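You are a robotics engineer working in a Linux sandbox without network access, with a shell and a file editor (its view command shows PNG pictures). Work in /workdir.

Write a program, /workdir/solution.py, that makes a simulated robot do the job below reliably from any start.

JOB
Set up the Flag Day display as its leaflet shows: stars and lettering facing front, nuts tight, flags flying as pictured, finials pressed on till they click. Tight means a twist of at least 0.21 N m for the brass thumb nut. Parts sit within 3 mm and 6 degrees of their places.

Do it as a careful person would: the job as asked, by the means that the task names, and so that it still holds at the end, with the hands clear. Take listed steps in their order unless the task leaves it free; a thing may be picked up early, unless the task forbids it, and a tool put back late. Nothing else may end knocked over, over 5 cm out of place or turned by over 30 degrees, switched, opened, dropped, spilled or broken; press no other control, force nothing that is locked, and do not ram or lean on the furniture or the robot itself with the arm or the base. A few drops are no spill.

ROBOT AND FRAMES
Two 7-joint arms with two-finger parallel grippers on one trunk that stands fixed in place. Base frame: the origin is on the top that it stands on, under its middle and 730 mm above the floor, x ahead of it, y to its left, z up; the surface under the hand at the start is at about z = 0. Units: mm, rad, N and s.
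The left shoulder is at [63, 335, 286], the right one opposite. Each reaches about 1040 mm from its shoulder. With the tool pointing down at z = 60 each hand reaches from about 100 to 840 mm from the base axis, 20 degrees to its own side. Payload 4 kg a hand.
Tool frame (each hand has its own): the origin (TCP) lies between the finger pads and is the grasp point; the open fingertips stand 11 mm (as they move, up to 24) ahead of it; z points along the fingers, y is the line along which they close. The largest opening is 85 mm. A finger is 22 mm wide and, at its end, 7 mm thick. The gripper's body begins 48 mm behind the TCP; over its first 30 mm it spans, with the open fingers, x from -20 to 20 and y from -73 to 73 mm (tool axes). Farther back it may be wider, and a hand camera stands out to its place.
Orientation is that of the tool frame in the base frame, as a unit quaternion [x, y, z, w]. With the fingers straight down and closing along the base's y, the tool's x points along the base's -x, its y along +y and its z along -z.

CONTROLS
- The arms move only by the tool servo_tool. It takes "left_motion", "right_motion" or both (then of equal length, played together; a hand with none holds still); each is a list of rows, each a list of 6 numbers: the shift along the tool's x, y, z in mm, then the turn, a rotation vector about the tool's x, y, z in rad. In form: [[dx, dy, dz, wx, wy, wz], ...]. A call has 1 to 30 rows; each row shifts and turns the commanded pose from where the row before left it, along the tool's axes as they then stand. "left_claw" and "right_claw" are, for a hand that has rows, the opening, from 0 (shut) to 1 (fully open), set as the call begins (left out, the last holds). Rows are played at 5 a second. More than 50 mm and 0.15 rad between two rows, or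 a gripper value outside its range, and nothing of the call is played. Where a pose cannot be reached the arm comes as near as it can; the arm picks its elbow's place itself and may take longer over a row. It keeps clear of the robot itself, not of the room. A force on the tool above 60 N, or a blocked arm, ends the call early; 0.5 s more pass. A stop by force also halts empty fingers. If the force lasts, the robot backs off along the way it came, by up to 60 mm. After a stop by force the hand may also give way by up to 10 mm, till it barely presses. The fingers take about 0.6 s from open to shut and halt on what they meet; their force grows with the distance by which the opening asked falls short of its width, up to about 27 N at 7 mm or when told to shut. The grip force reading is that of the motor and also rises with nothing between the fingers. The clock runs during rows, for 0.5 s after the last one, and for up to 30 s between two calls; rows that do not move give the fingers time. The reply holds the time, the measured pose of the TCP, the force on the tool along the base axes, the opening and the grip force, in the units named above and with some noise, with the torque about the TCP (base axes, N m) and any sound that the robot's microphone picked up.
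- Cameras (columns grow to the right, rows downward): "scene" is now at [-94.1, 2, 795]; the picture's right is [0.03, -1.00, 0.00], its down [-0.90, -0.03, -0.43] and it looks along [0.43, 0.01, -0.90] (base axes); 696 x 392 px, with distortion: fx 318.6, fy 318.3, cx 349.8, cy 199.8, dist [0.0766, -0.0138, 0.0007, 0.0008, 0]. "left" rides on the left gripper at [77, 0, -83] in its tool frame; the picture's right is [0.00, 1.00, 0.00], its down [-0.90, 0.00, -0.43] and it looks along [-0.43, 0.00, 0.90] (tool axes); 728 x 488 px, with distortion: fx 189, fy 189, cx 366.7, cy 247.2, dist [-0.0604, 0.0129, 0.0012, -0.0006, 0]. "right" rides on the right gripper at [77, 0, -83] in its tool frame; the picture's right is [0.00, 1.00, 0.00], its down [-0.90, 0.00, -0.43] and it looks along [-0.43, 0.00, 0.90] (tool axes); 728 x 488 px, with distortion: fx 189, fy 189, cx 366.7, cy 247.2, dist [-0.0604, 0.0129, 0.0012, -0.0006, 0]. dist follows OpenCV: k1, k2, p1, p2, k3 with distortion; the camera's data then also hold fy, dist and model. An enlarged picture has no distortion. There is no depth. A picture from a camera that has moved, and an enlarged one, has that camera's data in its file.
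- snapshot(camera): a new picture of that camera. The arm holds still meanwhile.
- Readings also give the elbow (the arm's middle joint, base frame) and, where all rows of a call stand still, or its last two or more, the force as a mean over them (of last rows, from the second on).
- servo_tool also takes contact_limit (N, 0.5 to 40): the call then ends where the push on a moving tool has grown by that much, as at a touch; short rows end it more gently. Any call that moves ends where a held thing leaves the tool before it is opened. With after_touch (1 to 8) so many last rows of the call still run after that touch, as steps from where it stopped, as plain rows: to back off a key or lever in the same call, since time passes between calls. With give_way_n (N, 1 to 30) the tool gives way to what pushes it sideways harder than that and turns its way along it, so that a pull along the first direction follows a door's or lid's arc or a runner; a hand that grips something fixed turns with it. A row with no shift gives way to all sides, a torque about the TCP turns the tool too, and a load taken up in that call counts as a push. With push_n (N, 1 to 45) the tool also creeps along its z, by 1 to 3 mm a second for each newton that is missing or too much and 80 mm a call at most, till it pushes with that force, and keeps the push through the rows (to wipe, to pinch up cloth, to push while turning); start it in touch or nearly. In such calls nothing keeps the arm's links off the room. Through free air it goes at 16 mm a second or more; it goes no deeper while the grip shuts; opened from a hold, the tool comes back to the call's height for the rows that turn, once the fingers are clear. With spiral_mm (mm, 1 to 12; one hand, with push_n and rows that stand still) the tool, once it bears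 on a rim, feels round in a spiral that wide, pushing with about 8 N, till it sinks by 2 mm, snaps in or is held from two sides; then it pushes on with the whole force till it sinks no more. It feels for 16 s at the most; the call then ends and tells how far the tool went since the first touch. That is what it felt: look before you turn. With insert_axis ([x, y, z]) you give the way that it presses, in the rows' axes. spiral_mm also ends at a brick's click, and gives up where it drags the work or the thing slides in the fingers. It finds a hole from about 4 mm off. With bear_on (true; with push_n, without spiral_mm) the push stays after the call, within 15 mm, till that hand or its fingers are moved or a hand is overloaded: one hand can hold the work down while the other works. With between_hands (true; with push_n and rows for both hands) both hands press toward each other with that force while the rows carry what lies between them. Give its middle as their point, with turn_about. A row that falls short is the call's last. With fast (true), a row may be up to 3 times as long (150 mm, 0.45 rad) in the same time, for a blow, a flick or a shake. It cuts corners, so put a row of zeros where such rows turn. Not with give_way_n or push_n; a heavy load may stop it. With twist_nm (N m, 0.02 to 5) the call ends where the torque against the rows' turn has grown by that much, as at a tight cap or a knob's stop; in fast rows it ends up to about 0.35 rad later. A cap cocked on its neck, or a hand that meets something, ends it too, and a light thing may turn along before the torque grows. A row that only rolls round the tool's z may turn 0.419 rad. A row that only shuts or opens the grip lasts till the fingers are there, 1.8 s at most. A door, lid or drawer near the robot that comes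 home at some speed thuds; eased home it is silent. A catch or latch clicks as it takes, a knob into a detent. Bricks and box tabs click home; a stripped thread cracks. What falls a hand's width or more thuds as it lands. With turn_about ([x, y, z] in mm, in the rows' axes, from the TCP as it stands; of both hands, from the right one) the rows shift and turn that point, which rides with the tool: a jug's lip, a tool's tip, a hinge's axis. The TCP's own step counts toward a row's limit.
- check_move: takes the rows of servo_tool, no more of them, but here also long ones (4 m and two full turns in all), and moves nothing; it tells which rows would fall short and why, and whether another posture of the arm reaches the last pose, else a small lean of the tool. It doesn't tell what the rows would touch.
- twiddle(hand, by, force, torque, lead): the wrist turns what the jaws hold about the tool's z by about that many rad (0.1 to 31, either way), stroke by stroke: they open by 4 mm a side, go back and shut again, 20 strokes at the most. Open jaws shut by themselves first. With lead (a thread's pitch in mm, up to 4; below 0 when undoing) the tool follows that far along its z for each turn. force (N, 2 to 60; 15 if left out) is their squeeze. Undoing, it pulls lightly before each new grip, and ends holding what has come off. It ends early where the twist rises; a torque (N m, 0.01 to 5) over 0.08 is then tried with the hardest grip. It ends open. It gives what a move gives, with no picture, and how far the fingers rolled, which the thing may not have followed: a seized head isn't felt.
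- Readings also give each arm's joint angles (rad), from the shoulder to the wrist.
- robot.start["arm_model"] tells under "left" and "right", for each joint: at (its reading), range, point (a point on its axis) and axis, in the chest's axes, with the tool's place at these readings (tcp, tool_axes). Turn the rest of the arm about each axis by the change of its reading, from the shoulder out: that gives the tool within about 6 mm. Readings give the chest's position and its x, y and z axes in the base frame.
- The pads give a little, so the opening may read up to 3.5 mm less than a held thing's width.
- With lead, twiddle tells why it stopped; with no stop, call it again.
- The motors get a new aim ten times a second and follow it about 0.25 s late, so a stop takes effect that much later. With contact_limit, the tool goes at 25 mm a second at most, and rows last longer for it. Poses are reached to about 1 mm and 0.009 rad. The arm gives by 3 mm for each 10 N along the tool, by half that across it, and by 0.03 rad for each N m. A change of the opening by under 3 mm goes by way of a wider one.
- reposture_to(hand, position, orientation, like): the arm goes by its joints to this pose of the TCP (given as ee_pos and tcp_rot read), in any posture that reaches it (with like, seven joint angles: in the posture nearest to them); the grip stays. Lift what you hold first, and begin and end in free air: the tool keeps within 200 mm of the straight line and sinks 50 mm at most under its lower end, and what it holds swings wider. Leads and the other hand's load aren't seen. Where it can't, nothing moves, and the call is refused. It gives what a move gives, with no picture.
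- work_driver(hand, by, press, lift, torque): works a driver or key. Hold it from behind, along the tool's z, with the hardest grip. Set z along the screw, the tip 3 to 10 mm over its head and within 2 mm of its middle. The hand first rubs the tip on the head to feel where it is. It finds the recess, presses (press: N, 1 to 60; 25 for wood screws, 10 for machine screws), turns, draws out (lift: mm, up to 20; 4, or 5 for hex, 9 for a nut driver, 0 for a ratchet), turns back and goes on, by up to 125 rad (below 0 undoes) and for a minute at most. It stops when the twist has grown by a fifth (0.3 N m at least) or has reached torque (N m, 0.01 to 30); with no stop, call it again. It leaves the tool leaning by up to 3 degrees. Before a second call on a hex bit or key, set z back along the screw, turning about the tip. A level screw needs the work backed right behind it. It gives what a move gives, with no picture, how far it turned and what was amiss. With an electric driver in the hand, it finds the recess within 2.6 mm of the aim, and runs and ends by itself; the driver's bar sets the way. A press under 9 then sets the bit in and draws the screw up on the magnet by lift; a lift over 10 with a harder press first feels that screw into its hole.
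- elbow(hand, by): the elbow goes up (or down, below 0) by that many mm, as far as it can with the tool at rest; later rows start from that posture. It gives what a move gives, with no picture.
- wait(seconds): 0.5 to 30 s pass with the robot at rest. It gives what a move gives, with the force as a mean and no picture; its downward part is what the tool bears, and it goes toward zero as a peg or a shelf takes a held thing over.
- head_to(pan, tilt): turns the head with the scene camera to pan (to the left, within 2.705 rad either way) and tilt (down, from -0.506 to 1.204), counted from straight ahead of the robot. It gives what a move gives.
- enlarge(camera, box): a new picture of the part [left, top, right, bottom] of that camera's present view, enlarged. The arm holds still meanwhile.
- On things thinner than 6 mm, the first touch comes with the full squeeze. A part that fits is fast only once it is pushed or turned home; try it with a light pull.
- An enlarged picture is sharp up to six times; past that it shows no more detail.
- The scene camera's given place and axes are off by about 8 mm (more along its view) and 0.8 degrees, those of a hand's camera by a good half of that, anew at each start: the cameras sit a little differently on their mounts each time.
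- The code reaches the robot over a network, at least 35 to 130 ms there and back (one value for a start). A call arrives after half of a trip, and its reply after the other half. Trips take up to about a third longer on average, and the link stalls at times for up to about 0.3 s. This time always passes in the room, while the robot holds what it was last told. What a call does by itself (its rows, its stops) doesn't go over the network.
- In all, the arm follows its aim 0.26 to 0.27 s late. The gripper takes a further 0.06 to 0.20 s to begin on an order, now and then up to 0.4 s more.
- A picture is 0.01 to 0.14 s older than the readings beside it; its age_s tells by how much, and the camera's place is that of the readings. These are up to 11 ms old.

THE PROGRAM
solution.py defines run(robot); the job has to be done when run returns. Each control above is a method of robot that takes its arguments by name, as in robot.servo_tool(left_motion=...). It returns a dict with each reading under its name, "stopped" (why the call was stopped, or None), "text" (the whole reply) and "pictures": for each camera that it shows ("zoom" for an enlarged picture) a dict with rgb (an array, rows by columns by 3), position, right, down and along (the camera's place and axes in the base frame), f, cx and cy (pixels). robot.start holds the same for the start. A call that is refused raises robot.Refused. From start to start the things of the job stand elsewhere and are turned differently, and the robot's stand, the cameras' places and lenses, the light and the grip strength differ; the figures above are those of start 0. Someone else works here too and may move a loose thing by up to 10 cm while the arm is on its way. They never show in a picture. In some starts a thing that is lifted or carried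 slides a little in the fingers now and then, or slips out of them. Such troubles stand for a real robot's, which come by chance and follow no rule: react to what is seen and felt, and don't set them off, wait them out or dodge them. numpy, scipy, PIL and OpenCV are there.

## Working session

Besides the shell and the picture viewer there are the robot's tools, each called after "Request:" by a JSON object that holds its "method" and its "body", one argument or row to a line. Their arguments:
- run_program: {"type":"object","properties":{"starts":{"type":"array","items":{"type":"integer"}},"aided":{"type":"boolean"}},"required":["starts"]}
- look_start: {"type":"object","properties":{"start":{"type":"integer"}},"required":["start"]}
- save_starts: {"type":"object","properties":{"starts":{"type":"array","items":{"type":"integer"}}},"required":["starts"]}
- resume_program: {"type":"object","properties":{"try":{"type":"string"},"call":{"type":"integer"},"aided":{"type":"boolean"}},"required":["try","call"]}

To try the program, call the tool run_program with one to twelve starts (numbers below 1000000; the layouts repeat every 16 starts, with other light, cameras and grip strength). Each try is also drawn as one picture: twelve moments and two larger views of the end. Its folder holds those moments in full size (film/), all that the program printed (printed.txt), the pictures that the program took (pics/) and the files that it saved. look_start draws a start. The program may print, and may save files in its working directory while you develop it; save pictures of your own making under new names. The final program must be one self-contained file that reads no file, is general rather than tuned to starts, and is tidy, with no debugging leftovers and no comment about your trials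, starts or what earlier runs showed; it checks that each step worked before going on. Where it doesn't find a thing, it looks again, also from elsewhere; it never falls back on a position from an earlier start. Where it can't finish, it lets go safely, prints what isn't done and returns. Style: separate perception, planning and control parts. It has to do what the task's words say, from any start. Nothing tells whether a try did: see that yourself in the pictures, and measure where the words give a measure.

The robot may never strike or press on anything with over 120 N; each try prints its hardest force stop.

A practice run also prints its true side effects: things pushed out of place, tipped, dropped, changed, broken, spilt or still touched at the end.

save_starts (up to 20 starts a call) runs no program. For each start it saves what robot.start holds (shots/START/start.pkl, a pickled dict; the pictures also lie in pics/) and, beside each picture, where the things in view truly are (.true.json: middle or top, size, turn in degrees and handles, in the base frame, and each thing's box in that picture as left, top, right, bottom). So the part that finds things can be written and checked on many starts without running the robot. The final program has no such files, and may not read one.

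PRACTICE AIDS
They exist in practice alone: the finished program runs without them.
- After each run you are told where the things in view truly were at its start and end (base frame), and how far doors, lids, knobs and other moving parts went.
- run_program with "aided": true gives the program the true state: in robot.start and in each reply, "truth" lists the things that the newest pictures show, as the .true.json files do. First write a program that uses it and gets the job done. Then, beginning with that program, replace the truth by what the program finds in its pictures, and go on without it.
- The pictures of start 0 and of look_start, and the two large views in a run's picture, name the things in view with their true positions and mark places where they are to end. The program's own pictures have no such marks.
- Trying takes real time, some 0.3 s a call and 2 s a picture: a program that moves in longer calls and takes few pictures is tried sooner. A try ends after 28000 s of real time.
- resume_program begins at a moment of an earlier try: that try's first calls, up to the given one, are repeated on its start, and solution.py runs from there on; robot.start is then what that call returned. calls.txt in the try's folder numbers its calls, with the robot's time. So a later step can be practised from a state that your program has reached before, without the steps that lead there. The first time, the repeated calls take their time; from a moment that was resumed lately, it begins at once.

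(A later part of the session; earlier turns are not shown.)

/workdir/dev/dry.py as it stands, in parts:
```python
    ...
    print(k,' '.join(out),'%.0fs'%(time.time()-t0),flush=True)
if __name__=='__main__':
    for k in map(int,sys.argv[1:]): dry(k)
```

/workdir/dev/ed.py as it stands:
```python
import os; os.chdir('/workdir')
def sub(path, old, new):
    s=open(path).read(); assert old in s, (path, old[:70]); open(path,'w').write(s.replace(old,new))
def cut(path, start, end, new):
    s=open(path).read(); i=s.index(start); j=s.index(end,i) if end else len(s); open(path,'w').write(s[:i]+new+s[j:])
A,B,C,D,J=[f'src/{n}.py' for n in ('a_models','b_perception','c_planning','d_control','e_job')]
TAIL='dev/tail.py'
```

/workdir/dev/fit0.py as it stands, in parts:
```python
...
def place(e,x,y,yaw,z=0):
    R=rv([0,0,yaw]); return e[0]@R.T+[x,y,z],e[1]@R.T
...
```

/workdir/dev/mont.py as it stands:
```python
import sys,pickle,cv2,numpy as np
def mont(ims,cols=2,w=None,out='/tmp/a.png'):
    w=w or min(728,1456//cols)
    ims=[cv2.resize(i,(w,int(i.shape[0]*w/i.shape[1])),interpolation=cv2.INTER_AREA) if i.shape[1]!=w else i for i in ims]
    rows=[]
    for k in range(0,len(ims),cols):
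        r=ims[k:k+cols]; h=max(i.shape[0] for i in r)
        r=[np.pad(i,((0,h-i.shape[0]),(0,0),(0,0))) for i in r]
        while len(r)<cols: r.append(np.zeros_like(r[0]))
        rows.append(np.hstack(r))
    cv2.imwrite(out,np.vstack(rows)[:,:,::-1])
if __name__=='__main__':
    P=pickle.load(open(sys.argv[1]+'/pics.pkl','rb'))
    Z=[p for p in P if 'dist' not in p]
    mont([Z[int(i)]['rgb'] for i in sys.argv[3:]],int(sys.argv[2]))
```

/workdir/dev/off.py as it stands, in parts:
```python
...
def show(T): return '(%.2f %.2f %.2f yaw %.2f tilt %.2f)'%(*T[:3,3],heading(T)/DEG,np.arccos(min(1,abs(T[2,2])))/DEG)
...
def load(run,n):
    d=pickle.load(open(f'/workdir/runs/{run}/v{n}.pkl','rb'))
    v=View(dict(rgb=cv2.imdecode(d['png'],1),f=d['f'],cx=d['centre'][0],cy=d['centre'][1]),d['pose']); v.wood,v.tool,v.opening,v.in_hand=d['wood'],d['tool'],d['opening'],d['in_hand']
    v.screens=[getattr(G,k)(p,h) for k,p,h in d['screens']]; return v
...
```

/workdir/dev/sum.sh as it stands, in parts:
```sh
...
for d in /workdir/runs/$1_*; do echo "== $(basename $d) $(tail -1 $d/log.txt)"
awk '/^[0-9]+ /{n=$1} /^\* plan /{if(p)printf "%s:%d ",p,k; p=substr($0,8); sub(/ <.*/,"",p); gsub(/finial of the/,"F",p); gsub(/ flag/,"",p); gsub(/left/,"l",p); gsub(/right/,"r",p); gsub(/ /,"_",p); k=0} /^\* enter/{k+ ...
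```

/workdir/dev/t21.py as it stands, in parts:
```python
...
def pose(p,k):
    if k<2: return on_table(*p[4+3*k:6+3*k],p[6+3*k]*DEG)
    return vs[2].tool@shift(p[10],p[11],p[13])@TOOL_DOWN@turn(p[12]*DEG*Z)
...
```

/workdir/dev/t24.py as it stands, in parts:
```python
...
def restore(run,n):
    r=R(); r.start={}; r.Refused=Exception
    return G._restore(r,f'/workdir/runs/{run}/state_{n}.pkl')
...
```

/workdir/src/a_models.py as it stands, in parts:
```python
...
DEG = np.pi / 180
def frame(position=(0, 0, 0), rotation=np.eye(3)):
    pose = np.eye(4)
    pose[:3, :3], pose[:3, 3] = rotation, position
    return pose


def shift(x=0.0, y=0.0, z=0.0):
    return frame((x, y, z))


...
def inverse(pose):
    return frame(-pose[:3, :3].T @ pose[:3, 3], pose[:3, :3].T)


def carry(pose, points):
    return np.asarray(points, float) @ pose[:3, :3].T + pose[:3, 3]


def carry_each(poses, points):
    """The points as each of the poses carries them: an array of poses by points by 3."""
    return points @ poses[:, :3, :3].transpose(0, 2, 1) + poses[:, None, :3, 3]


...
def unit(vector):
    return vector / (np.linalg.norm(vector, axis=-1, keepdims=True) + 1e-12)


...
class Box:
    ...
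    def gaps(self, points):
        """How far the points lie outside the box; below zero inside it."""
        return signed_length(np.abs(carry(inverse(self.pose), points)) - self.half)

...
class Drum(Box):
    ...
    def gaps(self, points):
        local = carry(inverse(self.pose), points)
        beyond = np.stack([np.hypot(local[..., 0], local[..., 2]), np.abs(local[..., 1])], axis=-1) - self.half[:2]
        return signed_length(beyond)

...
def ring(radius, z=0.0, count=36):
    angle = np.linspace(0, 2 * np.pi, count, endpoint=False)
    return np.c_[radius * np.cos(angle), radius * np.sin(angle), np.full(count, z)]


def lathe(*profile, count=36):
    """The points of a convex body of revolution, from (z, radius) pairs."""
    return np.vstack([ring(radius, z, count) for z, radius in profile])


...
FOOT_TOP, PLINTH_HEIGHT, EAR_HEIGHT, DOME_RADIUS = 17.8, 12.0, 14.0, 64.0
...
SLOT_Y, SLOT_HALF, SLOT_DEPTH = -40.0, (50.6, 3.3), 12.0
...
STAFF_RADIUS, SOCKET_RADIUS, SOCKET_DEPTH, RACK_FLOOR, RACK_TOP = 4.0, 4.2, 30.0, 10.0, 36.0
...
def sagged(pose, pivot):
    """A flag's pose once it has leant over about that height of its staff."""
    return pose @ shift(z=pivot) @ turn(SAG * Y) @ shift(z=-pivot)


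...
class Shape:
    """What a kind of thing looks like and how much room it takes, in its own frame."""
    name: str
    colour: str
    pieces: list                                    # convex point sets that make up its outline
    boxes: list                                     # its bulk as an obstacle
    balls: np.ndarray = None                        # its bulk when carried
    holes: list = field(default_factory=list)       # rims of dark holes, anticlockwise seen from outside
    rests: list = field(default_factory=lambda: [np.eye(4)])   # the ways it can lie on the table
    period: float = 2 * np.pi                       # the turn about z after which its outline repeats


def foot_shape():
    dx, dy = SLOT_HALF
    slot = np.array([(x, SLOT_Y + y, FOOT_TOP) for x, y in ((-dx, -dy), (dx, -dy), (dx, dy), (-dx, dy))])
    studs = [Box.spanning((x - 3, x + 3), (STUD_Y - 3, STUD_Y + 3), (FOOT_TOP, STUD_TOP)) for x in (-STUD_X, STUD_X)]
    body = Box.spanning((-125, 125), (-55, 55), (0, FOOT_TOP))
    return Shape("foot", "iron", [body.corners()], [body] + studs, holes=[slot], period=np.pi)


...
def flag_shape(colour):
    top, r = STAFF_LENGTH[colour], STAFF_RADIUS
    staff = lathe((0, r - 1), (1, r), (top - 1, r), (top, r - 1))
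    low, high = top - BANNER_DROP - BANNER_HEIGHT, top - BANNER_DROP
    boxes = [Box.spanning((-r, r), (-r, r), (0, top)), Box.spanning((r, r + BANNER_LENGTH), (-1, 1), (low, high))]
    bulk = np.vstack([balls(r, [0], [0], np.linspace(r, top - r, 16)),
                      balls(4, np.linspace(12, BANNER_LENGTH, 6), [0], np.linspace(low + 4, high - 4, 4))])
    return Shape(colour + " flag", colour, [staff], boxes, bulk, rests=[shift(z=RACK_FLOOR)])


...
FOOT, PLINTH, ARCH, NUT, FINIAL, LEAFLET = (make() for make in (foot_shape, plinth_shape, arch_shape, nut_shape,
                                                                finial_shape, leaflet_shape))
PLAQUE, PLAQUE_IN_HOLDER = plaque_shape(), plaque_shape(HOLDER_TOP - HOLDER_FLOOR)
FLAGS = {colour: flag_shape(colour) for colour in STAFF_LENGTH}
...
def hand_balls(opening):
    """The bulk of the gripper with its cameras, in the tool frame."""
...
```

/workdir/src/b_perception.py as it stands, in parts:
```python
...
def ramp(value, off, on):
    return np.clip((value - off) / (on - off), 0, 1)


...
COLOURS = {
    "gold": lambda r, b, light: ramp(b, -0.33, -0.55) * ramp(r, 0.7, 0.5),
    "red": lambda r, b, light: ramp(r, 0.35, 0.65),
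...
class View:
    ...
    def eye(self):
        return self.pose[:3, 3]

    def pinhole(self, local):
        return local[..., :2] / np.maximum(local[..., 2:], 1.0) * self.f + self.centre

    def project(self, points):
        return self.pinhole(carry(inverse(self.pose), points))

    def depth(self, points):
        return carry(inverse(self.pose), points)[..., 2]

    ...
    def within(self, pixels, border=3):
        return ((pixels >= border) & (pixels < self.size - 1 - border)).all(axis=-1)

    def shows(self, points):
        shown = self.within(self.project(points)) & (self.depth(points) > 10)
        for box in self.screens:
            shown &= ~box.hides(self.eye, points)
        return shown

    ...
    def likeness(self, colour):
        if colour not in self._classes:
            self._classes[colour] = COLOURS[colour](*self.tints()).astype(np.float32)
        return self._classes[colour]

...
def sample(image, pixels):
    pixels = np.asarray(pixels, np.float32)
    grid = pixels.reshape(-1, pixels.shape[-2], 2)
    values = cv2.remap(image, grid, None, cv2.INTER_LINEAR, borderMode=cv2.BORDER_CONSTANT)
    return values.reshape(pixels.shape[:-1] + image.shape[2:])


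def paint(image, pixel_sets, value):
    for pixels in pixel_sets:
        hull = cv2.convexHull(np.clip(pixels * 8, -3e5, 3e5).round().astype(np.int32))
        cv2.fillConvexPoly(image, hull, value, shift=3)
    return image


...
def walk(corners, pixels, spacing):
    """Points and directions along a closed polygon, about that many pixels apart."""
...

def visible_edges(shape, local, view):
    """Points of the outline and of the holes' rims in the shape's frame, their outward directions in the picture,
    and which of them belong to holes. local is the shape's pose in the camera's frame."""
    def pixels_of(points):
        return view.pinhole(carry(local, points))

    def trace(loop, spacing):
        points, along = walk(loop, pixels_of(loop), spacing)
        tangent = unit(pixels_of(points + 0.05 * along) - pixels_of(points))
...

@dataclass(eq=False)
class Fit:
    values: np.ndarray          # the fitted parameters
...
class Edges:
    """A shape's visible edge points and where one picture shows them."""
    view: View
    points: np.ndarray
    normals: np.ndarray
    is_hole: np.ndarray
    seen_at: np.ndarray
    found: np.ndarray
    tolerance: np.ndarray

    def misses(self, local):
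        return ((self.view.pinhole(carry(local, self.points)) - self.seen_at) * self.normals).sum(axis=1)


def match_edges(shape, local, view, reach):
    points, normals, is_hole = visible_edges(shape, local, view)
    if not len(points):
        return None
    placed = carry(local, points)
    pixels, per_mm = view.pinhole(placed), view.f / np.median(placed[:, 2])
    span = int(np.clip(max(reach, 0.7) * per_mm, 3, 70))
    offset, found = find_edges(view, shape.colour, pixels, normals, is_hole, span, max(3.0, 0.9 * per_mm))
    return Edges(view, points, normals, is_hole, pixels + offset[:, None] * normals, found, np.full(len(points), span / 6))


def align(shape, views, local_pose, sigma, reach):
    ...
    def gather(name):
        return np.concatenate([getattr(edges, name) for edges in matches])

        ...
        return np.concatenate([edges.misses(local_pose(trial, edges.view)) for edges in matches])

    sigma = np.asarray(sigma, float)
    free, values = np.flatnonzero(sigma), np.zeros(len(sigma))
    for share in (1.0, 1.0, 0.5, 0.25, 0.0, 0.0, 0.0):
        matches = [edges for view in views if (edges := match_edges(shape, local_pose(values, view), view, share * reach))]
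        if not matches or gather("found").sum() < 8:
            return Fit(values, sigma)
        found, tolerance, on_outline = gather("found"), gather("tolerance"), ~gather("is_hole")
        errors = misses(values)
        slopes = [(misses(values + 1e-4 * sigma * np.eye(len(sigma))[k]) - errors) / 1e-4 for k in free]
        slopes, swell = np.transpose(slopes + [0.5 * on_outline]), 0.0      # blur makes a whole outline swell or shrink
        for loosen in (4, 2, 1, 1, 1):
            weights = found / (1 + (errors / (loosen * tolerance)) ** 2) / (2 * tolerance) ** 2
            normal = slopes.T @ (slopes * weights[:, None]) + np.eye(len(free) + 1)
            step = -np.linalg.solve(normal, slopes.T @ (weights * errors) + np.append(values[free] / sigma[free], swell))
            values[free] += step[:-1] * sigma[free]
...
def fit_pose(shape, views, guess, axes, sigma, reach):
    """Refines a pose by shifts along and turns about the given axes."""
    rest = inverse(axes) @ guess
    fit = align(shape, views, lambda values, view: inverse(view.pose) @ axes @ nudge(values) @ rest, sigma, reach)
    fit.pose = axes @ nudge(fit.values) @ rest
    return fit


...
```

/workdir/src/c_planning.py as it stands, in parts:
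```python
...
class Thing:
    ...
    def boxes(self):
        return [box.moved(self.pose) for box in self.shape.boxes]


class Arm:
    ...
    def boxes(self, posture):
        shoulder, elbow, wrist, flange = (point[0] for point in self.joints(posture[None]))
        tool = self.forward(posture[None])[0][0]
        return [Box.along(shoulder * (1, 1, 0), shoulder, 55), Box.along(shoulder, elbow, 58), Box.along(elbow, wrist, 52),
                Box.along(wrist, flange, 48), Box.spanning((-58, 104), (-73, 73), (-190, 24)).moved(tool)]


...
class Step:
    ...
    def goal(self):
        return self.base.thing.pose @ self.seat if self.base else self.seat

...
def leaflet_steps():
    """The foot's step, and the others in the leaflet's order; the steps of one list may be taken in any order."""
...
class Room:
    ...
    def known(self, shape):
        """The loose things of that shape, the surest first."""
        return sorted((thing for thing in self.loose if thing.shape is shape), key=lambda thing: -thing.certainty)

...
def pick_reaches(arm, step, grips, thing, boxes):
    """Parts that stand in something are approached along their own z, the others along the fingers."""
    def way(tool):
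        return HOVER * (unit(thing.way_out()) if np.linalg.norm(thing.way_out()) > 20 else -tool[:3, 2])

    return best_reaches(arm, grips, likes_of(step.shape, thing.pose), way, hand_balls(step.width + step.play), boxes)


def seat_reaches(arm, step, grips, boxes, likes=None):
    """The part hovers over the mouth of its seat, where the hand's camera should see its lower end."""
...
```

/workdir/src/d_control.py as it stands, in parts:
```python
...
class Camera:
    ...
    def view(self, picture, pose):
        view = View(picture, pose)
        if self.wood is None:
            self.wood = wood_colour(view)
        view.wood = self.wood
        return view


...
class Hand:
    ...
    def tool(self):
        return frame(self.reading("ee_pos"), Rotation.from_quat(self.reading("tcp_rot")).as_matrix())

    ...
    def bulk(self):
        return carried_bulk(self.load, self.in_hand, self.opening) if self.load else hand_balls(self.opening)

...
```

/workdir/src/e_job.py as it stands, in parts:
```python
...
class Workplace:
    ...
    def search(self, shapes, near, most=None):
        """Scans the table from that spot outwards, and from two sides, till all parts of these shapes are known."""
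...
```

View /tmp/a.png

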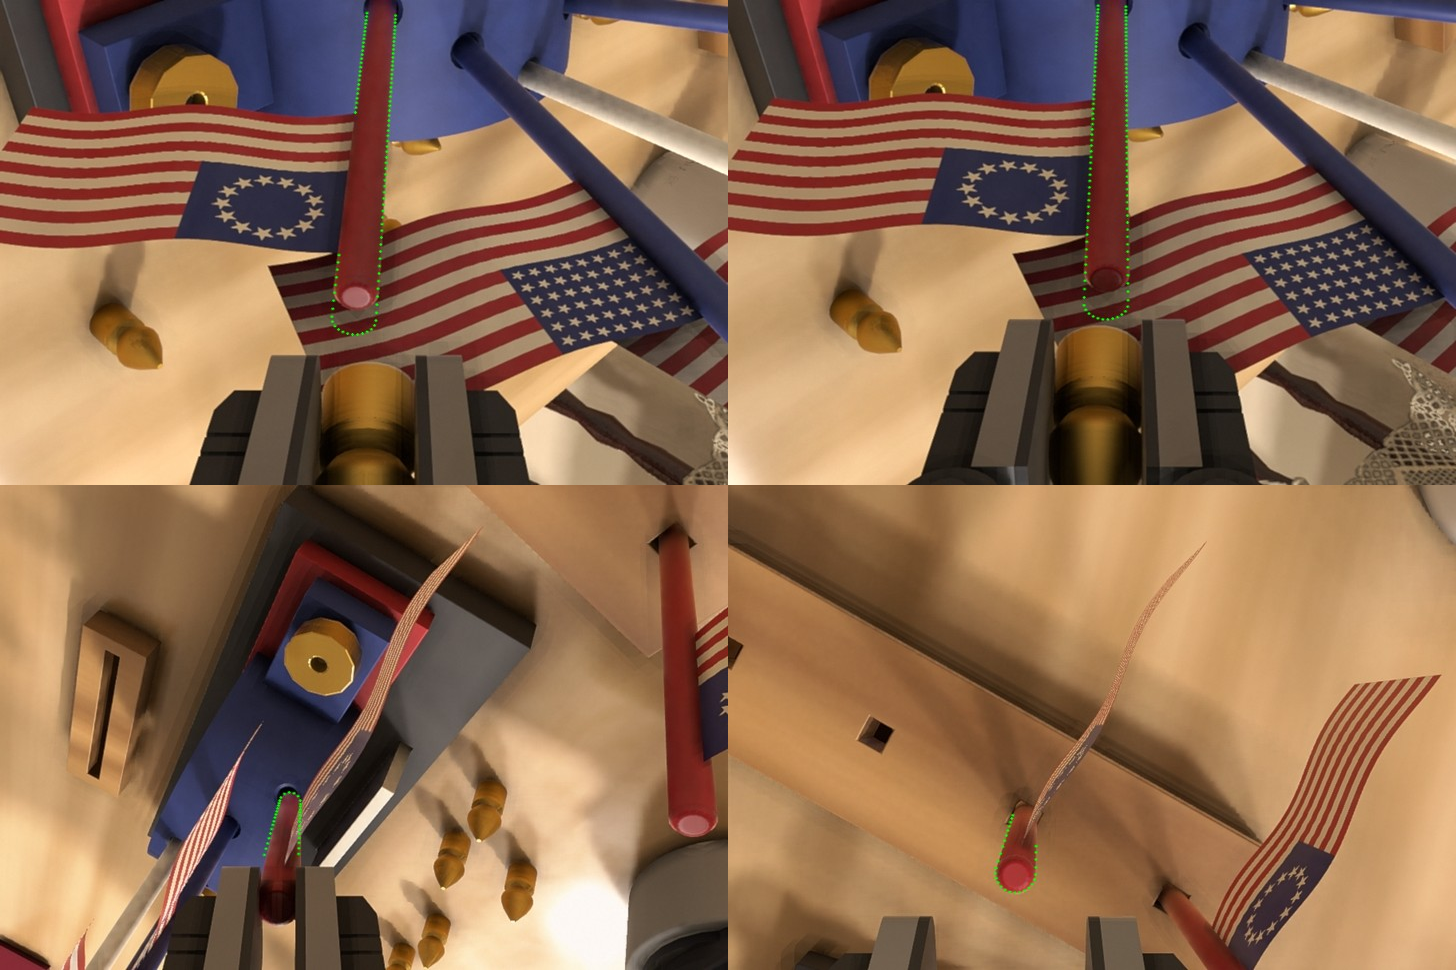

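```bash
cd /workdir/dev; cat > t32.py <<'E'
from t24 import *
def why(job,st,tool,boxes,bulk):
    pts=carry(tool,bulk[:,:3]); out=[]
    for i,b in enumerate(boxes):
        g=b.gaps(pts)-bulk[:,3]
        if g.min()<3: out.append((i,b.pose[:3,3].round(),b.half.round(),'ball',bulk[g.argmin()].round(),round(g.min(),1)))
    return out
import os
for run,n in (('031_start15',267),('031_start6',430)):
    n=max(int(f[6:-4]) for f in os.listdir('/workdir/runs/'+run) if f.startswith('state_'))
    job=restore(run,n); room=job.place.room; st=job.stages[3][0]; print(run,n,show(room.foot.pose),[(show(t.pose),t.certainty) for t in room.known(PLAQUE)],[show(s.pose) for s in room.stands[2:]])
    arms=[h.arm for h in job.place.hands.values()]; tools=[g.tool for g in st.grips]
    for arm,other in zip(arms,reversed(arms)):
        parked=other.boxes(other.parked); t=room.known(PLAQUE)[0]
        seats=seat_reaches(arm,st,tools,room.boxes()+parked); picks=pick_reaches(arm,st,tools,t,room.boxes(without=t)+parked)
        print(arm.side,sum(np.isfinite(s.cost) for s in seats),sum(np.isfinite(s.cost) for s in picks),min(s.cost for s in seats),min(s.cost for s in picks))
    g=[g for g in st.grips if np.allclose(g.tool[:3,3],(50.17,0,55.08),atol=.1)][0]
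    print(why(job,st,st.goal()@g.tool,room.boxes(),hand_balls(6)),why(job,st,t.pose@g.tool,room.boxes(without=t),hand_balls(18)))
E
python3 t32.py; grep -E 'plan plaque|pick plaque' ../runs/031_start6/log.txt | cut -c1-140
```

```text
031_start15 267 (297.13 -29.37 0.00 yaw -87.71 tilt 0.00) [('(231.79 546.52 5.00 yaw 178.88 tilt 0.00)', 30)] ['(417.39 17.78 8.00 yaw -95.50 tilt 0.00)', '(324.69 -254.85 18.00 yaw -68.50 tilt 0.00)', '(231.79 546.52 8.00 yaw 178.88 tilt 0.00)']
left 28 0 0.05038362736258701 inf
right 26 0 0.009270434273130528 inf
[] [(11, array([ 480., 1245.,   40.]), array([420., 755.,  40.]), 'ball', array([  8., -12.,  21.,   4.]), np.float64(-41.9))]
031_start6 430 (147.51 18.50 0.00 yaw -82.94 tilt 0.00) [('(409.68 61.27 5.00 yaw -96.10 tilt 0.00)', 48)] ['(246.01 -206.64 18.00 yaw -77.50 tilt 0.00)', '(409.87 62.62 8.00 yaw -94.93 tilt 0.00)']
left 0 216 inf 0.01807356058965983
right 0 204 inf 0.02271512228073371
[(9, array([    0., -1215.,     0.]), array([2000.,  785., 2000.]), 'ball', array([ -4., -22., -24.,   9.]), np.float64(-533.3))] []
* plan plaque left 1.03 <50.17 -0.00 55.08 | 180.00 30.00 -0.00>
* pick plaque <409.87 62.62 5.00 | 0.00 0.00 -94.93> fit[sup 0.88/0.87 n 132 v [0.5  1.84 0.  ] mr [ 0.   0.  -4.7] sd [0.03 0.12 0.  ]] @o0
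* plan plaque left 1.01 <50.17 -0.00 55.08 | 180.00 30.00 -0.00>
* pick plaque <410.37 64.46 5.00 | 0.00 0.00 -95.20> fit[sup 0.88/0.00 n 136 v [-0.54 -1.64  0.  ] mr [ 0.   0.  -0.6] sd [0.03 0.11 0.  ]] 
* plan plaque left 1.05 <42.23 -0.00 57.97 | 180.00 10.00 -0.00>
* pick plaque <409.83 62.82 5.00 | 0.00 0.00 -95.23> fit[sup 0.91/0.40 n 144 v [0.18 0.22 0.  ] mr [ 0.   0.  -5.7] sd [0.03 0.16 0.  ]] @o0
* plan plaque left 0.54 <38.00 -0.00 50.34 | 180.00 0.00 -0.00>
* pick plaque <410.01 63.04 5.00 | 0.00 0.00 -95.56> fit[sup 0.98/0.97 n 160 v [ 0.28 -0.94  0.  ] mr [ 0.   0.  -8.9] sd [0.03 0.17 0.  ]] 
* plan plaque right 0.87 <-30.00 0.00 50.34 | 180.00 0.00 -0.00>
* pick plaque <410.29 62.10 5.00 | 0.00 0.00 -96.07> fit[sup 0.98/0.95 n 158 v [-0.61 -0.83  0.  ] mr [ 0.   0.  -0.7] sd [0.04 0.08 0.  ]] 
```

```bash
cd /workdir/dev; sed -n '/plan plaque/,$p' ../runs/031_start6/log.txt | grep -E '^(32[0-9]|33[0-2]|34[0-9]|35[0-9]|360) |^\* (base|SET|set)' | cut -c1-130 | sed -n '17,60p'; sed -n '/plan right nut/,/inspect/p' ../runs/031_start15/log.txt | grep -E '^\* (base|touch|enter|inspect)' | cut -c1-120
```

```text
* base fit[sup 0.34/0.02 n 51 v [-0.88 -0.81  0.  ] mr [0.  0.  1.2] sd [0.18 0.16 0.  ]] @o055
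320 servo  5r[50.31 -0.09 86.41] l t708 p[208.0 -31.2 94.0] F[0.8 0.4 -0.9] w6.0 g36 
321 enlar {'left' 'box': [288 218 446 324]}
322 enlar {'left' 'box': [106 64 478 314]}
* base fit[sup 0.16/0.04 n 24 v [-0.17 -0.78  0.  ] mr [ 0.   0.  -0.3] sd [0.17 0.23 0.  ]] @o057
323 servo  5r[-50.9 -0.78 -86.81] l t711 p[208.6 -32.6 194.5] F[-0.9 0.0 -0.3] w6.0 g35 
324 repos  l t716 p[201.2 22.6 366.9] F[-0.2 -0.6 -1.0] w6.0 g35 dq0.03 
325 enlar {'left' 'box': [189 23 542 259]}
326 repos  l t721 p[207.0 -32.3 193.2] F[0.1 -1.2 -0.4] w6.0 g35 dq0.01 
327 servo  5r[50.31 0.1 86.42] l t723 p[207.2 -30.3 93.6] F[-0.8 1.7 0.0] w6.0 g35 
328 enlar {'left' 'box': [288 218 446 324]}
329 enlar {'left' 'box': [101 62 478 314]}
* base fit[sup 0.19/0.06 n 29 v [-0.54 -0.54  0.  ] mr [0.  0.  0.3] sd [0.16 0.21 0.  ]] @o059
330 servo  5r[-51.67 -0.17 -85.9] l t725 p[205.8 -33.7 195.4] F[-0.2 -0.4 0.2] w6.0 g36 
331 repos  l t730 p[201.5 21.9 366.7] F[0.4 0.3 -0.3] w6.0 g35 dq0.02 
332 enlar {'left' 'box': [188 24 540 260]}
* setback while seating: the plaque cannot be brought over its seat
* SETBACK the plaque cannot be seated
340 servo {claw: 0.21} 2r0 l t750 p[405.3 14.3 113.2] F[-0.1 -0.2 0.4] w17.9 g0 
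341 servo  2r[-0.5 0.02 0.97] l t751 p[405.4 14.3 113.2] F[1.1 -0.4 -0.3] w17.9 g0 
342 enlar {'left' 'box': [283 170 449 281]}
343 servo {lim: 6.0} 13r[28.95 0.42 46.79] l t754 p[405.4 12.9 58.8] F[-0.7 -0.6 0.2] w17.9 g0 
344 servo {claw: 0.0} 3r0 l t756 p[405.4 12.8 58.9] F[0.2 -0.6 0.4] w6.2 g35 
345 servo  6r[-20.0 0.0 -34.64] l t758 p[405.4 13.3 98.6] F[0.1 0.3 -0.7] w6.2 g36 
346 servo  5r[-49.77 -0.07 -85.0] l t760 p[404.3 15.0 199.1] F[0.1 0.1 -0.8] w6.2 g35 
347 repos  l t762 p[207.7 -31.2 191.8] F[0.1 -0.6 0.4] w6.2 g36 dq0.01 
348 servo  5r[50.06 -0.01 86.56] l t763 p[207.5 -30.3 91.3] F[-0.2 -0.2 -0.2] w6.2 g36 
349 enlar {'left' 'box': [287 219 447 326]}
350 enlar {'left' 'box': [97 61 476 316]}
* base fit[sup 0.26/0.04 n 39 v [-1.68 -0.74  0.  ] mr [ 0.   0.  -6.1] sd [0.21 0.25 0.  ]] @o063
351 servo  5r[-50.35 0.06 -85.93] l t766 p[207.6 -29.0 190.6] F[0.1 -0.3 0.5] w6.2 g36 
352 repos  l t770 p[202.1 22.6 366.8] F[-0.3 0.6 0.1] w6.2 g35 dq0.02 
353 enlar {'left' 'box': [190 26 540 261]}
354 repos  l t776 p[206.4 -29.3 191.5] F[-0.5 0.6 0.3] w6.2 g36 dq0.03 
355 servo  5r[43.93 0.36 89.83] l t777 p[207.1 -28.6 92.1] F[0.6 0.2 0.0] w6.2 g35 
356 enlar {'left' 'box': [284 221 450 333]}
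357 enlar {'left' 'box': [101 68 482 324]}
* base fit[sup 0.16/0.00 n 25 v [-0.08  1.79  0.  ] mr [0.  0.  2.2] sd [0.99 0.3  0.  ]] @o065
358 servo  5r[-44.67 -0.79 -89.44] l t779 p[209.0 -29.6 192.7] F[0.2 0.7 -1.2] w6.2 g36 
359 repos  l t784 p[201.5 22.2 366.4] F[-0.5 0.1 -0.7] w6.2 g35 dq0.01 
360 enlar {'left' 'box': [187 24 540 261]}
* setback while seating: the plaque cannot be seated as it is held
* setback while seating: the plaque cannot be seated as it is held
* setback while seating: the plaque cannot be seated as it is held
* base fit[sup 0.37/0.06 n 45 v [-0.5  -0.05  0.  ] mr [0.  0.  2.4] sd [0.31 0.15 0.  ]] @o016
* base fit[sup 0.60/0.00 n 76 v [-2.2   0.07  0.  ] mr [ 0.   0.  11.1] sd [0.23 0.26 0.  ]] @o019
* touch off <-0.51 3.82 9.06 | -0.09 -0.28 0.01>
* enter [0.0, 0.0] <0.15 -0.71 10.19 | 0.18 0.22 0.06>
* enter [-0.07, 0.75] <0.41 1.02 10.29 | 0.18 0.22 0.06>
* base fit[sup 0.59/0.04 n 77 v [ 0.2  -0.24  0.  ] mr [0.  0.  0.8] sd [0.19 0.22 0.  ]] @o024
* enter [0.0, 0.0] <0.07 0.33 9.96 | -0.05 0.08 0.11>
* enter [-0.23, -0.56] <-0.14 -0.37 9.86 | -0.05 0.08 0.11>
* enter [0.75, -0.37] <0.34 -0.92 10.16 | -0.06 0.09 0.26>
* enter [-0.74, 0.41] <-0.01 0.96 10.06 | -0.05 0.08 0.11>
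* enter [-1.1, -0.11] <-0.94 0.61 9.66 | -0.05 0.08 0.11>
* enter [0.89, -0.01] <1.09 -0.67 9.96 | -0.05 0.08 0.11>
* enter [0.88, 0.32] <0.60 -0.13 10.06 | -0.05 0.08 0.11>
* enter [-1.07, -0.62] <-1.49 -0.82 9.86 | -0.05 0.08 0.11>
* base fit[sup 0.58/0.04 n 75 v [-0.96  0.12  0.  ] mr [0.  0.  0.7] sd [0.18 0.21 0.  ]] @o027
* enter [0.0, 0.0] <0.24 -0.00 9.87 | -0.02 0.13 0.27>
* enter [-0.72, 0.0] <-1.07 -0.06 9.87 | 0.05 0.03 0.16>
* enter [0.04, 0.62] <0.05 0.41 10.07 | 0.05 0.03 0.27>
* enter [0.03, -0.73] <-0.16 -1.23 9.77 | 0.05 0.03 0.16>
* enter [1.06, -0.25] <0.45 -0.08 9.87 | 0.05 0.03 0.16>
* enter [-0.25, 1.3] <-2.22 1.82 6.07 | 0.08 0.19 0.17>
* inspect right nut <313.04 -126.81 43.80 | 0.00 0.00 122.29> fit[sup 0.56/0.00 n 70 v [-0.8   3.12 -3.3 ] mr [-23.4 -19
```

```bash
cd /workdir/dev; cat > cases.py <<'E'
from off import *
import re,os
from scipy.spatial.transform import Rotation as Rot
def pose_of(s):
    v=[float(x) for x in s.replace('|',' ').split()]; return frame(v[:3],Rot.from_euler('xyz',np.array(v[3:])*DEG).as_matrix())
def cases(prefixes=('030','031')):
    out=[]
    for d in sorted(d for p in prefixes for d in glob.glob(f'/workdir/runs/{p}_*')):
        run=d.split('/')[-1]; foot,stages=leaflet_steps(); steps={s.name:s for st in stages for s in st}; cal={}; n=0; side='right'; step=None; first={}
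        for l in open(d+'/log.txt'):
            if m:=re.match(r"(\d+) enlar \{'(\w+)'",l): n=int(m[1]); side=m[2]
            elif m:=re.match(r'\* calibrated <(.*?)>',l): cal[side]=pose_of(m[1])
            elif m:=re.match(r'\* plan (.*) (left|right) [\d.]+ <(.*?)>',l): step=steps[m[1]]; grip=pose_of(m[3]); first={}
            elif m:=re.match(r'\* (in hand|base|pick|inspect|flag) ',l):
                if step is None: continue
                k=first[m[1]]=first.get(m[1],-1)+1
                foot.thing=Thing(FOOT,cal[side])
                for s in steps.values():
                    g=s.goal(); s.thing=Thing(s.shape,sagged(g,15) if s.shape in FLAGS.values() else g)
                pm=re.search(r'<(.*?)>',l)
                out.append(types.SimpleNamespace(run=run,n=n,kind=m[1],k=k,step=step,side=side,base=step.base.thing.pose,goal=step.thing.pose,line=l,pose=pm and pose_of(pm[1]),grip=grip,
                    sup=float(re.search(r'sup ([\d.]+)',l)[1]),name='%s:%d %s'%(run[1:].replace('_start','/'),n,step.name.replace('finial of the','F'))))
    return out
if __name__=='__main__':
    from collections import Counter
    print(Counter((c.kind,c.step.shape.name,c.k==0) for c in cases()))
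E
python3 cases.py
python3 - <<'E'
from ed import *
sub(A,'''    rests: list = field(default_factory=lambda: [np.eye(4)])   # the ways it can lie on the table
''','''    creases: list = field(default_factory=list)     # rims of faces that show within the outline, likewise
    rests: list = field(default_factory=lambda: [np.eye(4)])   # the ways it can lie on the table
''')
sub(A,'''    dx, dy = SLOT_HALF
    slot = np.array([(x, SLOT_Y + y, FOOT_TOP) for x, y in ((-dx, -dy), (dx, -dy), (dx, dy), (-dx, dy))])
''','''    slot, top = oblong(*SLOT_HALF) + (0, SLOT_Y, FOOT_TOP), oblong(125, 55) + (0, 0, FOOT_TOP)
''')
sub(A,'holes=[slot], period=np.pi)','holes=[slot], creases=[top], period=np.pi)')
sub(A,'''def lathe(''','''def oblong(dx, dy):
    return np.array([(-dx, -dy, 0), (dx, -dy, 0), (dx, dy, 0), (-dx, dy, 0)], float)


def lathe(''')
sub(A,'boxes, bulk, rests=[shift(z=RACK_FLOOR)])','boxes, bulk, creases=[ring(r - 1, top)], rests=[shift(z=RACK_FLOOR)])')
sub(B,'''    "gold": lambda r, b, light: ramp(b, -0.33, -0.55) * ramp(r, 0.7, 0.5),''',
'''    "gold": lambda r, b, light: ramp(b + np.minimum(r, 0) - np.clip(light, 0, 0.2), -0.33, -0.55) * ramp(np.abs(r - 0.15), 0.55, 0.35),''')
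cut(B,'def visible_edges','@dataclass(eq=False)\nclass Fit','''OUTLINE, HOLE, CREASE = range(3)


def visible_edges(shape, local, view):
    """Points on the shape's edges in its own frame, their outward directions in the picture, and their kinds.
    local is the shape's pose in the camera's frame."""
    def pixels_of(points):
        return view.pinhole(carry(local, points))

    def dots(loop, kind):
        points, along = walk(loop, pixels_of(loop), 5.0)
        tangent = unit(pixels_of(points + 0.05 * along) - pixels_of(points))
        winding = np.sign(cv2.contourArea(pixels_of(loop).astype(np.float32), oriented=True))
        normals = winding * np.c_[tangent[:, 1], -tangent[:, 0]]
        keep = (kind == HOLE) | ((sample(cover, pixels_of(points) + 2.5 * normals) < 60) == (kind == OUTLINE))
        return points[keep], normals[keep], np.full(keep.sum(), kind)

    def facing(rim):
        return unit(np.cross(rim[1] - rim[0], rim[2] - rim[1])) @ unit(inverse(local)[:3, 3] - rim[0])

    loops = [piece[cv2.convexHull(pixels_of(piece).astype(np.float32), returnPoints=False).ravel()] for piece in shape.pieces]
    cover = paint(np.zeros(view.size[::-1], np.uint8), [pixels_of(loop) for loop in loops], 255)
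    found = [dots(loop, OUTLINE) for loop in loops] + [dots(rim, HOLE) for rim in shape.holes if facing(rim) > 0.6]
    found += [dots(rim, CREASE) for rim in shape.creases if facing(rim) > 0.2]
    points, normals, kinds = (np.concatenate(column) for column in zip(*found))
    shown = view.shows(carry(view.pose @ local, points))
    return points[shown], normals[shown], kinds[shown]


def find_edges(view, colour, pixels, normals, kinds, reach, fringe):
    """For each pixel, how far along its normal the picture's edge lies, and whether there is one.
    Colours are judged fringe pixels to either side of the edge, since shiny things mirror their background near it."""
    offsets, kinds = np.arange(-reach - 3, reach + 3.01, 0.5), kinds[:, None]
    line = pixels[:, None] + offsets[None, :, None] * normals[:, None]
    across = np.c_[-normals[:, 1], normals[:, 0]][:, None]
    profile = sum(sample(view.smooth, line + k * across) for k in (-1.2, 0, 1.2)) / 3
    inside, outside = (sample(view.likeness(colour), line[:, 6:-6] + k * normals[:, None]) for k in (-fringe, fringe))
    change = profile[:, 4:] - profile[:, :-4]
    slope = np.where(kinds == HOLE, np.maximum(change.sum(axis=2), 0) / np.sqrt(3), np.linalg.norm(change, axis=2))
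    middle = slope[:, 4:-4]
    peak = (middle >= slope[:, 3:-5]) & (middle >= slope[:, 5:-3]) & (middle > 4)
    fitting = np.choose(kinds, [(0.1 + inside) * (1.15 - outside), 1 / (1 + profile[:, :-12].mean(axis=2) / 15), 0.5 + inside])
    score = peak * np.sqrt(middle) * fitting * np.exp(-0.5 * (offsets[6:-6] / (0.8 * reach)) ** 2)
    rows, best = np.arange(len(pixels)), score.argmax(axis=1)
    before, at, after = (slope[rows, best + 4 + k] for k in (-2, 0, 2))
    fine = np.clip(0.5 * (before - after) / np.minimum(before - 2 * at + after, -1e-6), -0.5, 0.5)
    sure = (kinds != OUTLINE) | (inside > 0.2) | (middle > STRONG)
    return offsets[6:-6][best] + fine, (sure & (score > 0))[rows, best]


STRONG = 12


def best_placing(shape, view, guess, axes, twists, tolls):
    """Of the poses that the twists about the axes make of the guess, the one whose edges lie best on those of the
    picture. tolls are their handicaps, as shares of all edges."""
    points, normals, _ = visible_edges(shape, inverse(view.pose) @ guess, view)
    if len(points) < 8:
        return guess
    moves = np.tile(np.eye(4), (len(twists), 1, 1))
    moves[:, :3, 3], moves[:, :3, :3] = twists[:, :3], Rotation.from_rotvec(twists[:, 3:]).as_matrix()
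    poses = axes @ moves @ inverse(axes) @ guess
    pixels = view.project(carry_each(poses, points))
    across = normals * max(1.0, 0.25 * view.f / np.median(view.depth(carry(guess, points))))
    along = across[:, ::-1] * (-1, 1)
    steps, slants = (np.linalg.norm(sample(view.smooth, pixels + way) - sample(view.smooth, pixels - way), axis=2) for way in (across, along))
    strength = np.maximum(steps - slants, 0) * view.within(pixels, 6)
    return poses[((strength / (strength + 8)).mean(axis=1) - tolls).argmax()]


def disc(radius, pitch):
    spots = np.array(list(product(np.arange(-radius, radius + 1e-6, pitch), repeat=2)))
    return spots[np.linalg.norm(spots, axis=1) <= radius]


''')
sub(B,'    is_hole: np.ndarray\n','    kinds: np.ndarray\n')
sub(B,'points, normals, is_hole = visible_edges','points, normals, kinds = visible_edges')
sub(B,'normals, is_hole, span,','normals, kinds, span,')
sub(B,'normals, is_hole, pixels +','normals, kinds, pixels +')
sub(B,'~gather("is_hole")','gather("kinds") == OUTLINE')
E
cat > t33.py <<'E'
from cases import *
C=[c for c in cases() if c.kind=='base' and c.step.base.shape is FOOT and c.k<3]
res=[]
for c in C:
    v=load(c.run,c.n); sp=disc(3,.25); tw=np.c_[sp,np.zeros((len(sp),4))]
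    p=best_placing(FOOT,v,c.base,c.base,tw,0.01*(sp**2).sum(1)); f=fit_pose(FOOT,[v],p,p,(.5,.5,0,0,0,.003),0)
    g=fit_pose(FOOT,[v],c.base,c.base,(1,1,0,0,0,.01),4)
    bad=[fit_pose(FOOT,[v],q:=best_placing(FOOT,v,b:=c.base@shift(*o),b,tw,0.01*(sp**2).sum(1)),q,(.5,.5,0,0,0,.003),0).support for o in ((15,10),(-20,-30),(40,-8))]
    print('%-24s old %.2f new'%(c.name,c.sup),(inverse(c.base)@p)[:2,3],(inverse(c.base)@f.pose)[:2,3],'%.2f/%.2f n%d'%(f.support,f.weakest,f.count),'| plain',g.values[:2],'%.2f'%g.support,'| moved',np.round(bad,2))
E
python3 t33.py
```

```text
Counter({('in hand', 'finial', False): 42, ('base', 'finial', False): 38, ('in hand', 'plaque', False): 21, ('pick', 'nut', True): 19, ('in hand', 'nut', True): 17, ('base', 'nut', True): 17, ('inspect', 'nut', True): 16, ('base', 'plaque', False): 16, ('pick', 'finial', True): 14, ('in hand', 'finial', True): 14, ('base', 'finial', True): 14, ('in hand', 'nut', False): 14, ('pick', 'plaque', True): 12, ('pick', 'blue flag', True): 12, ('in hand', 'blue flag', True): 12, ('in hand', 'plaque', True): 11, ('base', 'plaque', True): 11, ('base', 'blue flag', True): 11, ('flag', 'blue flag', True): 11, ('pick', 'plinth', True): 9, ('pick', 'arch', True): 9, ('flag', 'finial', False): 9, ('in hand', 'plinth', True): 8, ('base', 'plinth', True): 8, ('inspect', 'plinth', True): 8, ('in hand', 'arch', True): 8, ('base', 'arch', True): 8, ('inspect', 'arch', True): 8, ('pick', 'red flag', True): 8, ('in hand', 'red flag', True): 8, ('base', 'red flag', True): 7, ('flag', 'red flag', True): 7, ('inspect', 'plaque', True): 6, ('pick', 'white flag', True): 6, ('in hand', 'white flag', True): 6, ('base', 'white flag', True): 6, ('flag', 'white flag', True): 6, ('base', 'nut', False): 6, ('in hand', 'red flag', False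): 5, ('in hand', 'plinth', False): 4, ('in hand', 'blue flag', False): 2, ('base', 'plinth', False): 2, ('base', 'red flag', False): 1, ('flag', 'finial', True): 1})
30/1:36 plinth           old 0.98 new [-0.25  0.  ] [-0.28 -0.36] 1.00/1.00 n63 | plain [-0.26 -0.4 ] 1.00 | moved [0.54 0.1  0.16]
30/1:68 arch             old 0.96 new [-0.5   0.25] [-0.33  0.18] 0.99/0.98 n99 | plain [-0.33  0.16] 0.99 | moved [0.36 0.06 0.22]
30/1:87 left nut         old 0.99 new [0.25 0.25] [0.12 0.12] 0.97/0.84 n92 | plain [0.12 0.07] 0.97 | moved [0.27 0.   0.  ]
30/1:138 right nut       old 0.78 new [-0.25  0.25] [-0.2   0.11] 0.99/0.96 n177 | plain [-0.16 -0.04] 0.99 | moved [0.63 0.16 0.6 ]
30/1:186 plaque          old 1.00 new [-0.5   0.25] [-0.5   0.11] 1.00/1.00 n147 | plain [-0.5  0.1] 1.00 | moved [0.44 0.07 0.  ]
30/2:36 plinth           old 0.83 new [-0.25  0.  ] [-0.42 -0.01] 1.00/1.00 n69 | plain [-0.42 -0.05] 1.00 | moved [0.   0.04 0.06]
30/2:57 arch             old 0.90 new [-0.25  0.  ] [-0.38  0.02] 0.97/0.96 n89 | plain [-0.38  0.01] 0.97 | moved [0.13 0.   0.  ]
30/2:79 left nut         old 0.98 new [ 0.25 -0.  ] [0.21 0.02] 1.00/1.00 n122 | plain [0.21 0.01] 1.00 | moved [0.09 0.   0.24]
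30/2:130 right nut       old 0.80 new [-0.25  0.  ] [-0.37  0.06] 0.99/0.98 n170 | plain [-0.38  0.06] 0.99 | moved [0.02 0.08 0.57]
30/2:184 plaque          old 0.99 new [ 0.   -0.25] [-0.06 -0.12] 0.99/0.90 n151 | plain [-0.06 -0.11] 0.99 | moved [0.14 0.04 0.  ]
30/4:47 plinth           old 0.97 new [-0.   -0.25] [-0.08 -0.16] 1.00/1.00 n64 | plain [-0.08 -0.11] 1.00 | moved [0.95 0.   0.25]
30/4:67 arch             old 0.85 new [0. 0.] [-0.01  0.06] 0.90/0.79 n80 | plain [-0.01  0.05] 0.90 | moved [0.   0.   0.48]
30/4:86 left nut         old 0.96 new [ 0.  -0.5] [-0.08 -0.22] 1.00/1.00 n184 | plain [-0.09 -0.22] 1.00 | moved [0.28 0.01 0.  ]
30/4:136 right nut       old 0.99 new [-0.25  0.  ] [-0.27  0.04] 1.00/1.00 n97 | plain [-0.27  0.05] 1.00 | moved [0.12 0.   0.28]
30/4:187 plaque          old 0.97 new [-0.   -0.25] [ 0.08 -0.15] 0.99/0.90 n150 | plain [ 0.08 -0.14] 0.99 | moved [0.08 0.   0.  ]
30/5:47 plinth           old 1.00 new [0. 0.] [0.07 0.1 ] 1.00/1.00 n65 | plain [0.07 0.1 ] 1.00 | moved [0.47 0.   0.  ]
30/5:66 plinth           old 1.00 new [0.5 0.5] [0.66 0.54] 1.00/1.00 n61 | plain [0.66 0.54] 1.00 | moved [0.73 0.   0.  ]
30/5:85 arch             old 0.86 new [0.25 0.25] [0.25 0.43] 0.86/0.39 n86 | plain [0.25 0.44] 0.86 | moved [0.2 0.  0. ]
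30/5:105 left nut        old 0.94 new [0.75 0.  ] [0.82 0.17] 0.98/0.94 n124 | plain [0.82 0.18] 0.98 | moved [0.   0.   0.37]
30/5:156 right nut       old 0.91 new [ 0.25 -0.25] [ 0.43 -0.25] 0.99/0.92 n179 | plain [ 0.43 -0.25] 0.99 | moved [0.01 0.09 0.5 ]
30/5:200 right nut       old 0.90 new [-0.  -0.5] [ 0.27 -0.55] 1.00/1.00 n177 | plain [ 0.28 -0.55] 1.00 | moved [0.   0.13 0.26]
30/5:205 right nut       old 0.92 new [ 0.25 -0.5 ] [ 0.1  -0.36] 0.99/0.78 n167 | plain [ 0.09 -0.36] 0.99 | moved [0.02 0.   0.62]
30/5:255 plaque          old 0.96 new [0.75 0.25] [0.76 0.2 ] 0.99/0.93 n150 | plain [0.75 0.19] 0.99 | moved [0.29 0.   0.  ]
31/11:56 plinth          old 0.98 new [0. 0.] [-0.    0.03] 1.00/1.00 n64 | plain [0.01 0.07] 1.00 | moved [0.71 0.09 0.35]
31/11:75 arch            old 0.99 new [ 0.25 -0.5 ] [ 0.39 -0.33] 1.00/1.00 n88 | plain [ 0.38 -0.29] 1.00 | moved [0.13 0.   0.  ]
31/11:95 left nut        old 0.97 new [0.25 0.  ] [ 0.13 -0.1 ] 0.98/0.92 n178 | plain [ 0.13 -0.1 ] 0.98 | moved [0.26 0.01 0.09]
31/11:150 right nut      old 0.99 new [0. 0.] [0.03 0.09] 1.00/1.00 n98 | plain [0.03 0.11] 1.00 | moved [0.14 0.   0.37]
31/11:203 plaque         old 0.96 new [0.   0.25] [0.08 0.14] 0.97/0.82 n152 | plain [0.08 0.13] 0.97 | moved [0.15 0.   0.  ]
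31/15:36 plinth          old 0.98 new [-0.25 -0.  ] [-0.22 -0.02] 1.00/1.00 n64 | plain [-0.2  -0.02] 1.00 | moved [0.31 0.   0.  ]
31/15:67 arch            old 0.97 new [-0.5 -0. ] [-0.52 -0.15] 1.00/1.00 n89 | plain [-0.48 -0.17] 1.00 | moved [0.47 0.04 0.  ]
31/15:87 left nut        old 0.80 new [ 0.25 -0.  ] [ 0.32 -0.09] 0.98/0.97 n169 | plain [ 0.31 -0.09] 0.98 | moved [0.72 0.01 0.6 ]
31/15:142 right nut      old 0.37 new [-0.75 -0.25] [-0.76 -0.16] 0.70/0.35 n85 | plain [-0.76 -0.16] 0.72 | moved [0.2  0.04 0.3 ]
31/15:150 right nut      old 0.60 new [-0.5  -0.75] [-0.62 -0.66] 0.96/0.94 n123 | plain [-0.62 -0.65] 0.96 | moved [0.18 0.09 0.28]
31/15:162 right nut      old 0.59 new [ 0.25 -0.75] [ 0.25 -0.83] 0.67/0.26 n88 | plain [ 0.3  -0.92] 0.69 | moved [0.02 0.15 0.02]
31/35:43 plinth          old 0.42 new [ 0.   -0.25] [ 0.06 -0.17] 1.00/1.00 n71 | plain [ 0.06 -0.16] 1.00 | moved [0.33 0.12 0.  ]
31/35:54 plinth          old 0.52 new [0. 0.] [ 0.24 -0.12] 1.00/1.00 n71 | plain [ 0.27 -0.12] 1.00 | moved [0.8  0.11 0.11]
31/35:75 arch            old 0.80 new [0.   0.25] [0.16 0.26] 0.99/0.98 n94 | plain [0.16 0.26] 0.99 | moved [0.29 0.1  0.04]
31/35:94 left nut        old 0.95 new [0.5 0. ] [0.42 0.07] 0.98/0.94 n123 | plain [0.42 0.07] 0.98 | moved [0.45 0.09 0.38]
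31/35:148 right nut      old 0.79 new [0.  0.5] [0.14 0.32] 0.98/0.89 n175 | plain [0.16 0.32] 0.98 | moved [0.61 0.13 0.62]
31/35:202 plaque         old 0.99 new [0.25 0.25] [0.21 0.02] 0.99/0.96 n147 | plain [0.21 0.  ] 0.99 | moved [0.27 0.17 0.  ]
31/6:41 plinth           old 0.87 new [0.25 0.5 ] [0.06 0.55] 1.00/1.00 n63 | plain [0.03 0.53] 1.00 | moved [0.   0.06 0.  ]
31/6:76 arch             old 0.70 new [ 0.25 -0.5 ] [ 0.31 -0.34] 0.98/0.96 n131 | plain [ 0.31 -0.32] 0.98 | moved [0.13 0.1  0.17]
31/6:96 left nut         old 0.78 new [ 0.25 -0.25] [ 0.17 -0.43] 0.99/0.98 n183 | plain [ 0.17 -0.44] 0.99 | moved [0.7  0.07 0.53]
31/6:151 right nut       old 0.29 new [-1.  -0.5] [-1.26 -0.39] 0.89/0.80 n110 | plain [-1.25 -0.37] 0.89 | moved [0.15 0.11 0.24]
31/6:159 right nut       old 0.29 new [-0.75 -0.5 ] [-0.76 -0.35] 0.77/0.51 n96 | plain [-0.75 -0.35] 0.78 | moved [0.15 0.12 0.21]
31/6:167 right nut       old 0.89 new [-0.5 -0.5] [-0.28 -0.47] 0.96/0.75 n176 | plain [-0.27 -0.47] 0.96 | moved [0.14 0.   0.02]
31/6:224 plaque          old 0.27 new [-0.75  0.  ] [-0.88  0.01] 0.61/0.33 n92 | plain [-0.86  0.04] 0.60 | moved [0.11 0.04 0.  ]
31/6:231 plaque          old 0.40 new [-0.75  0.25] [-0.69  0.46] 0.49/0.10 n74 | plain [-0.68  0.54] 0.47 | moved [0.1  0.03 0.  ]
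31/6:238 plaque          old 0.17 new [-0.75  0.  ] [-0.97  0.21] 0.70/0.47 n106 | plain [-0.95  0.27] 0.70 | moved [0.11 0.06 0.  ]
31/6:350 plaque          old 0.26 new [-0.75  0.  ] [-0.68  0.32] 0.55/0.19 n81 | plain [-0.68  0.35] 0.53 | moved [0.14 0.05 0.  ]
31/6:357 plaque          old 0.16 new [-0.75  0.  ] [-0.68  0.16] 0.79/0.60 n111 | plain [-0.69  0.23] 0.78 | moved [0.21 0.02 0.  ]
31/6:377 plaque          old 0.00 new [-0.25 -0.25] [ 0.04 -0.27] 0.95/0.91 n112 | plain [ 0.03 -0.28] 0.96 | moved [0.26 0.09 0.15]
31/6:397 plaque          old 0.00 new [-0.75  0.  ] [-0.77  0.02] 0.92/0.74 n67 | plain [-0.76  0.01] 0.92 | moved [0.09 0.03 0.14]
31/6:420 plaque          old 0.00 new [-0. -0.] [-0.05 -0.03] 0.67/0.11 n76 | plain [-0.09 -0.04] 0.67 | moved [0.73 0.2  0.02]
```

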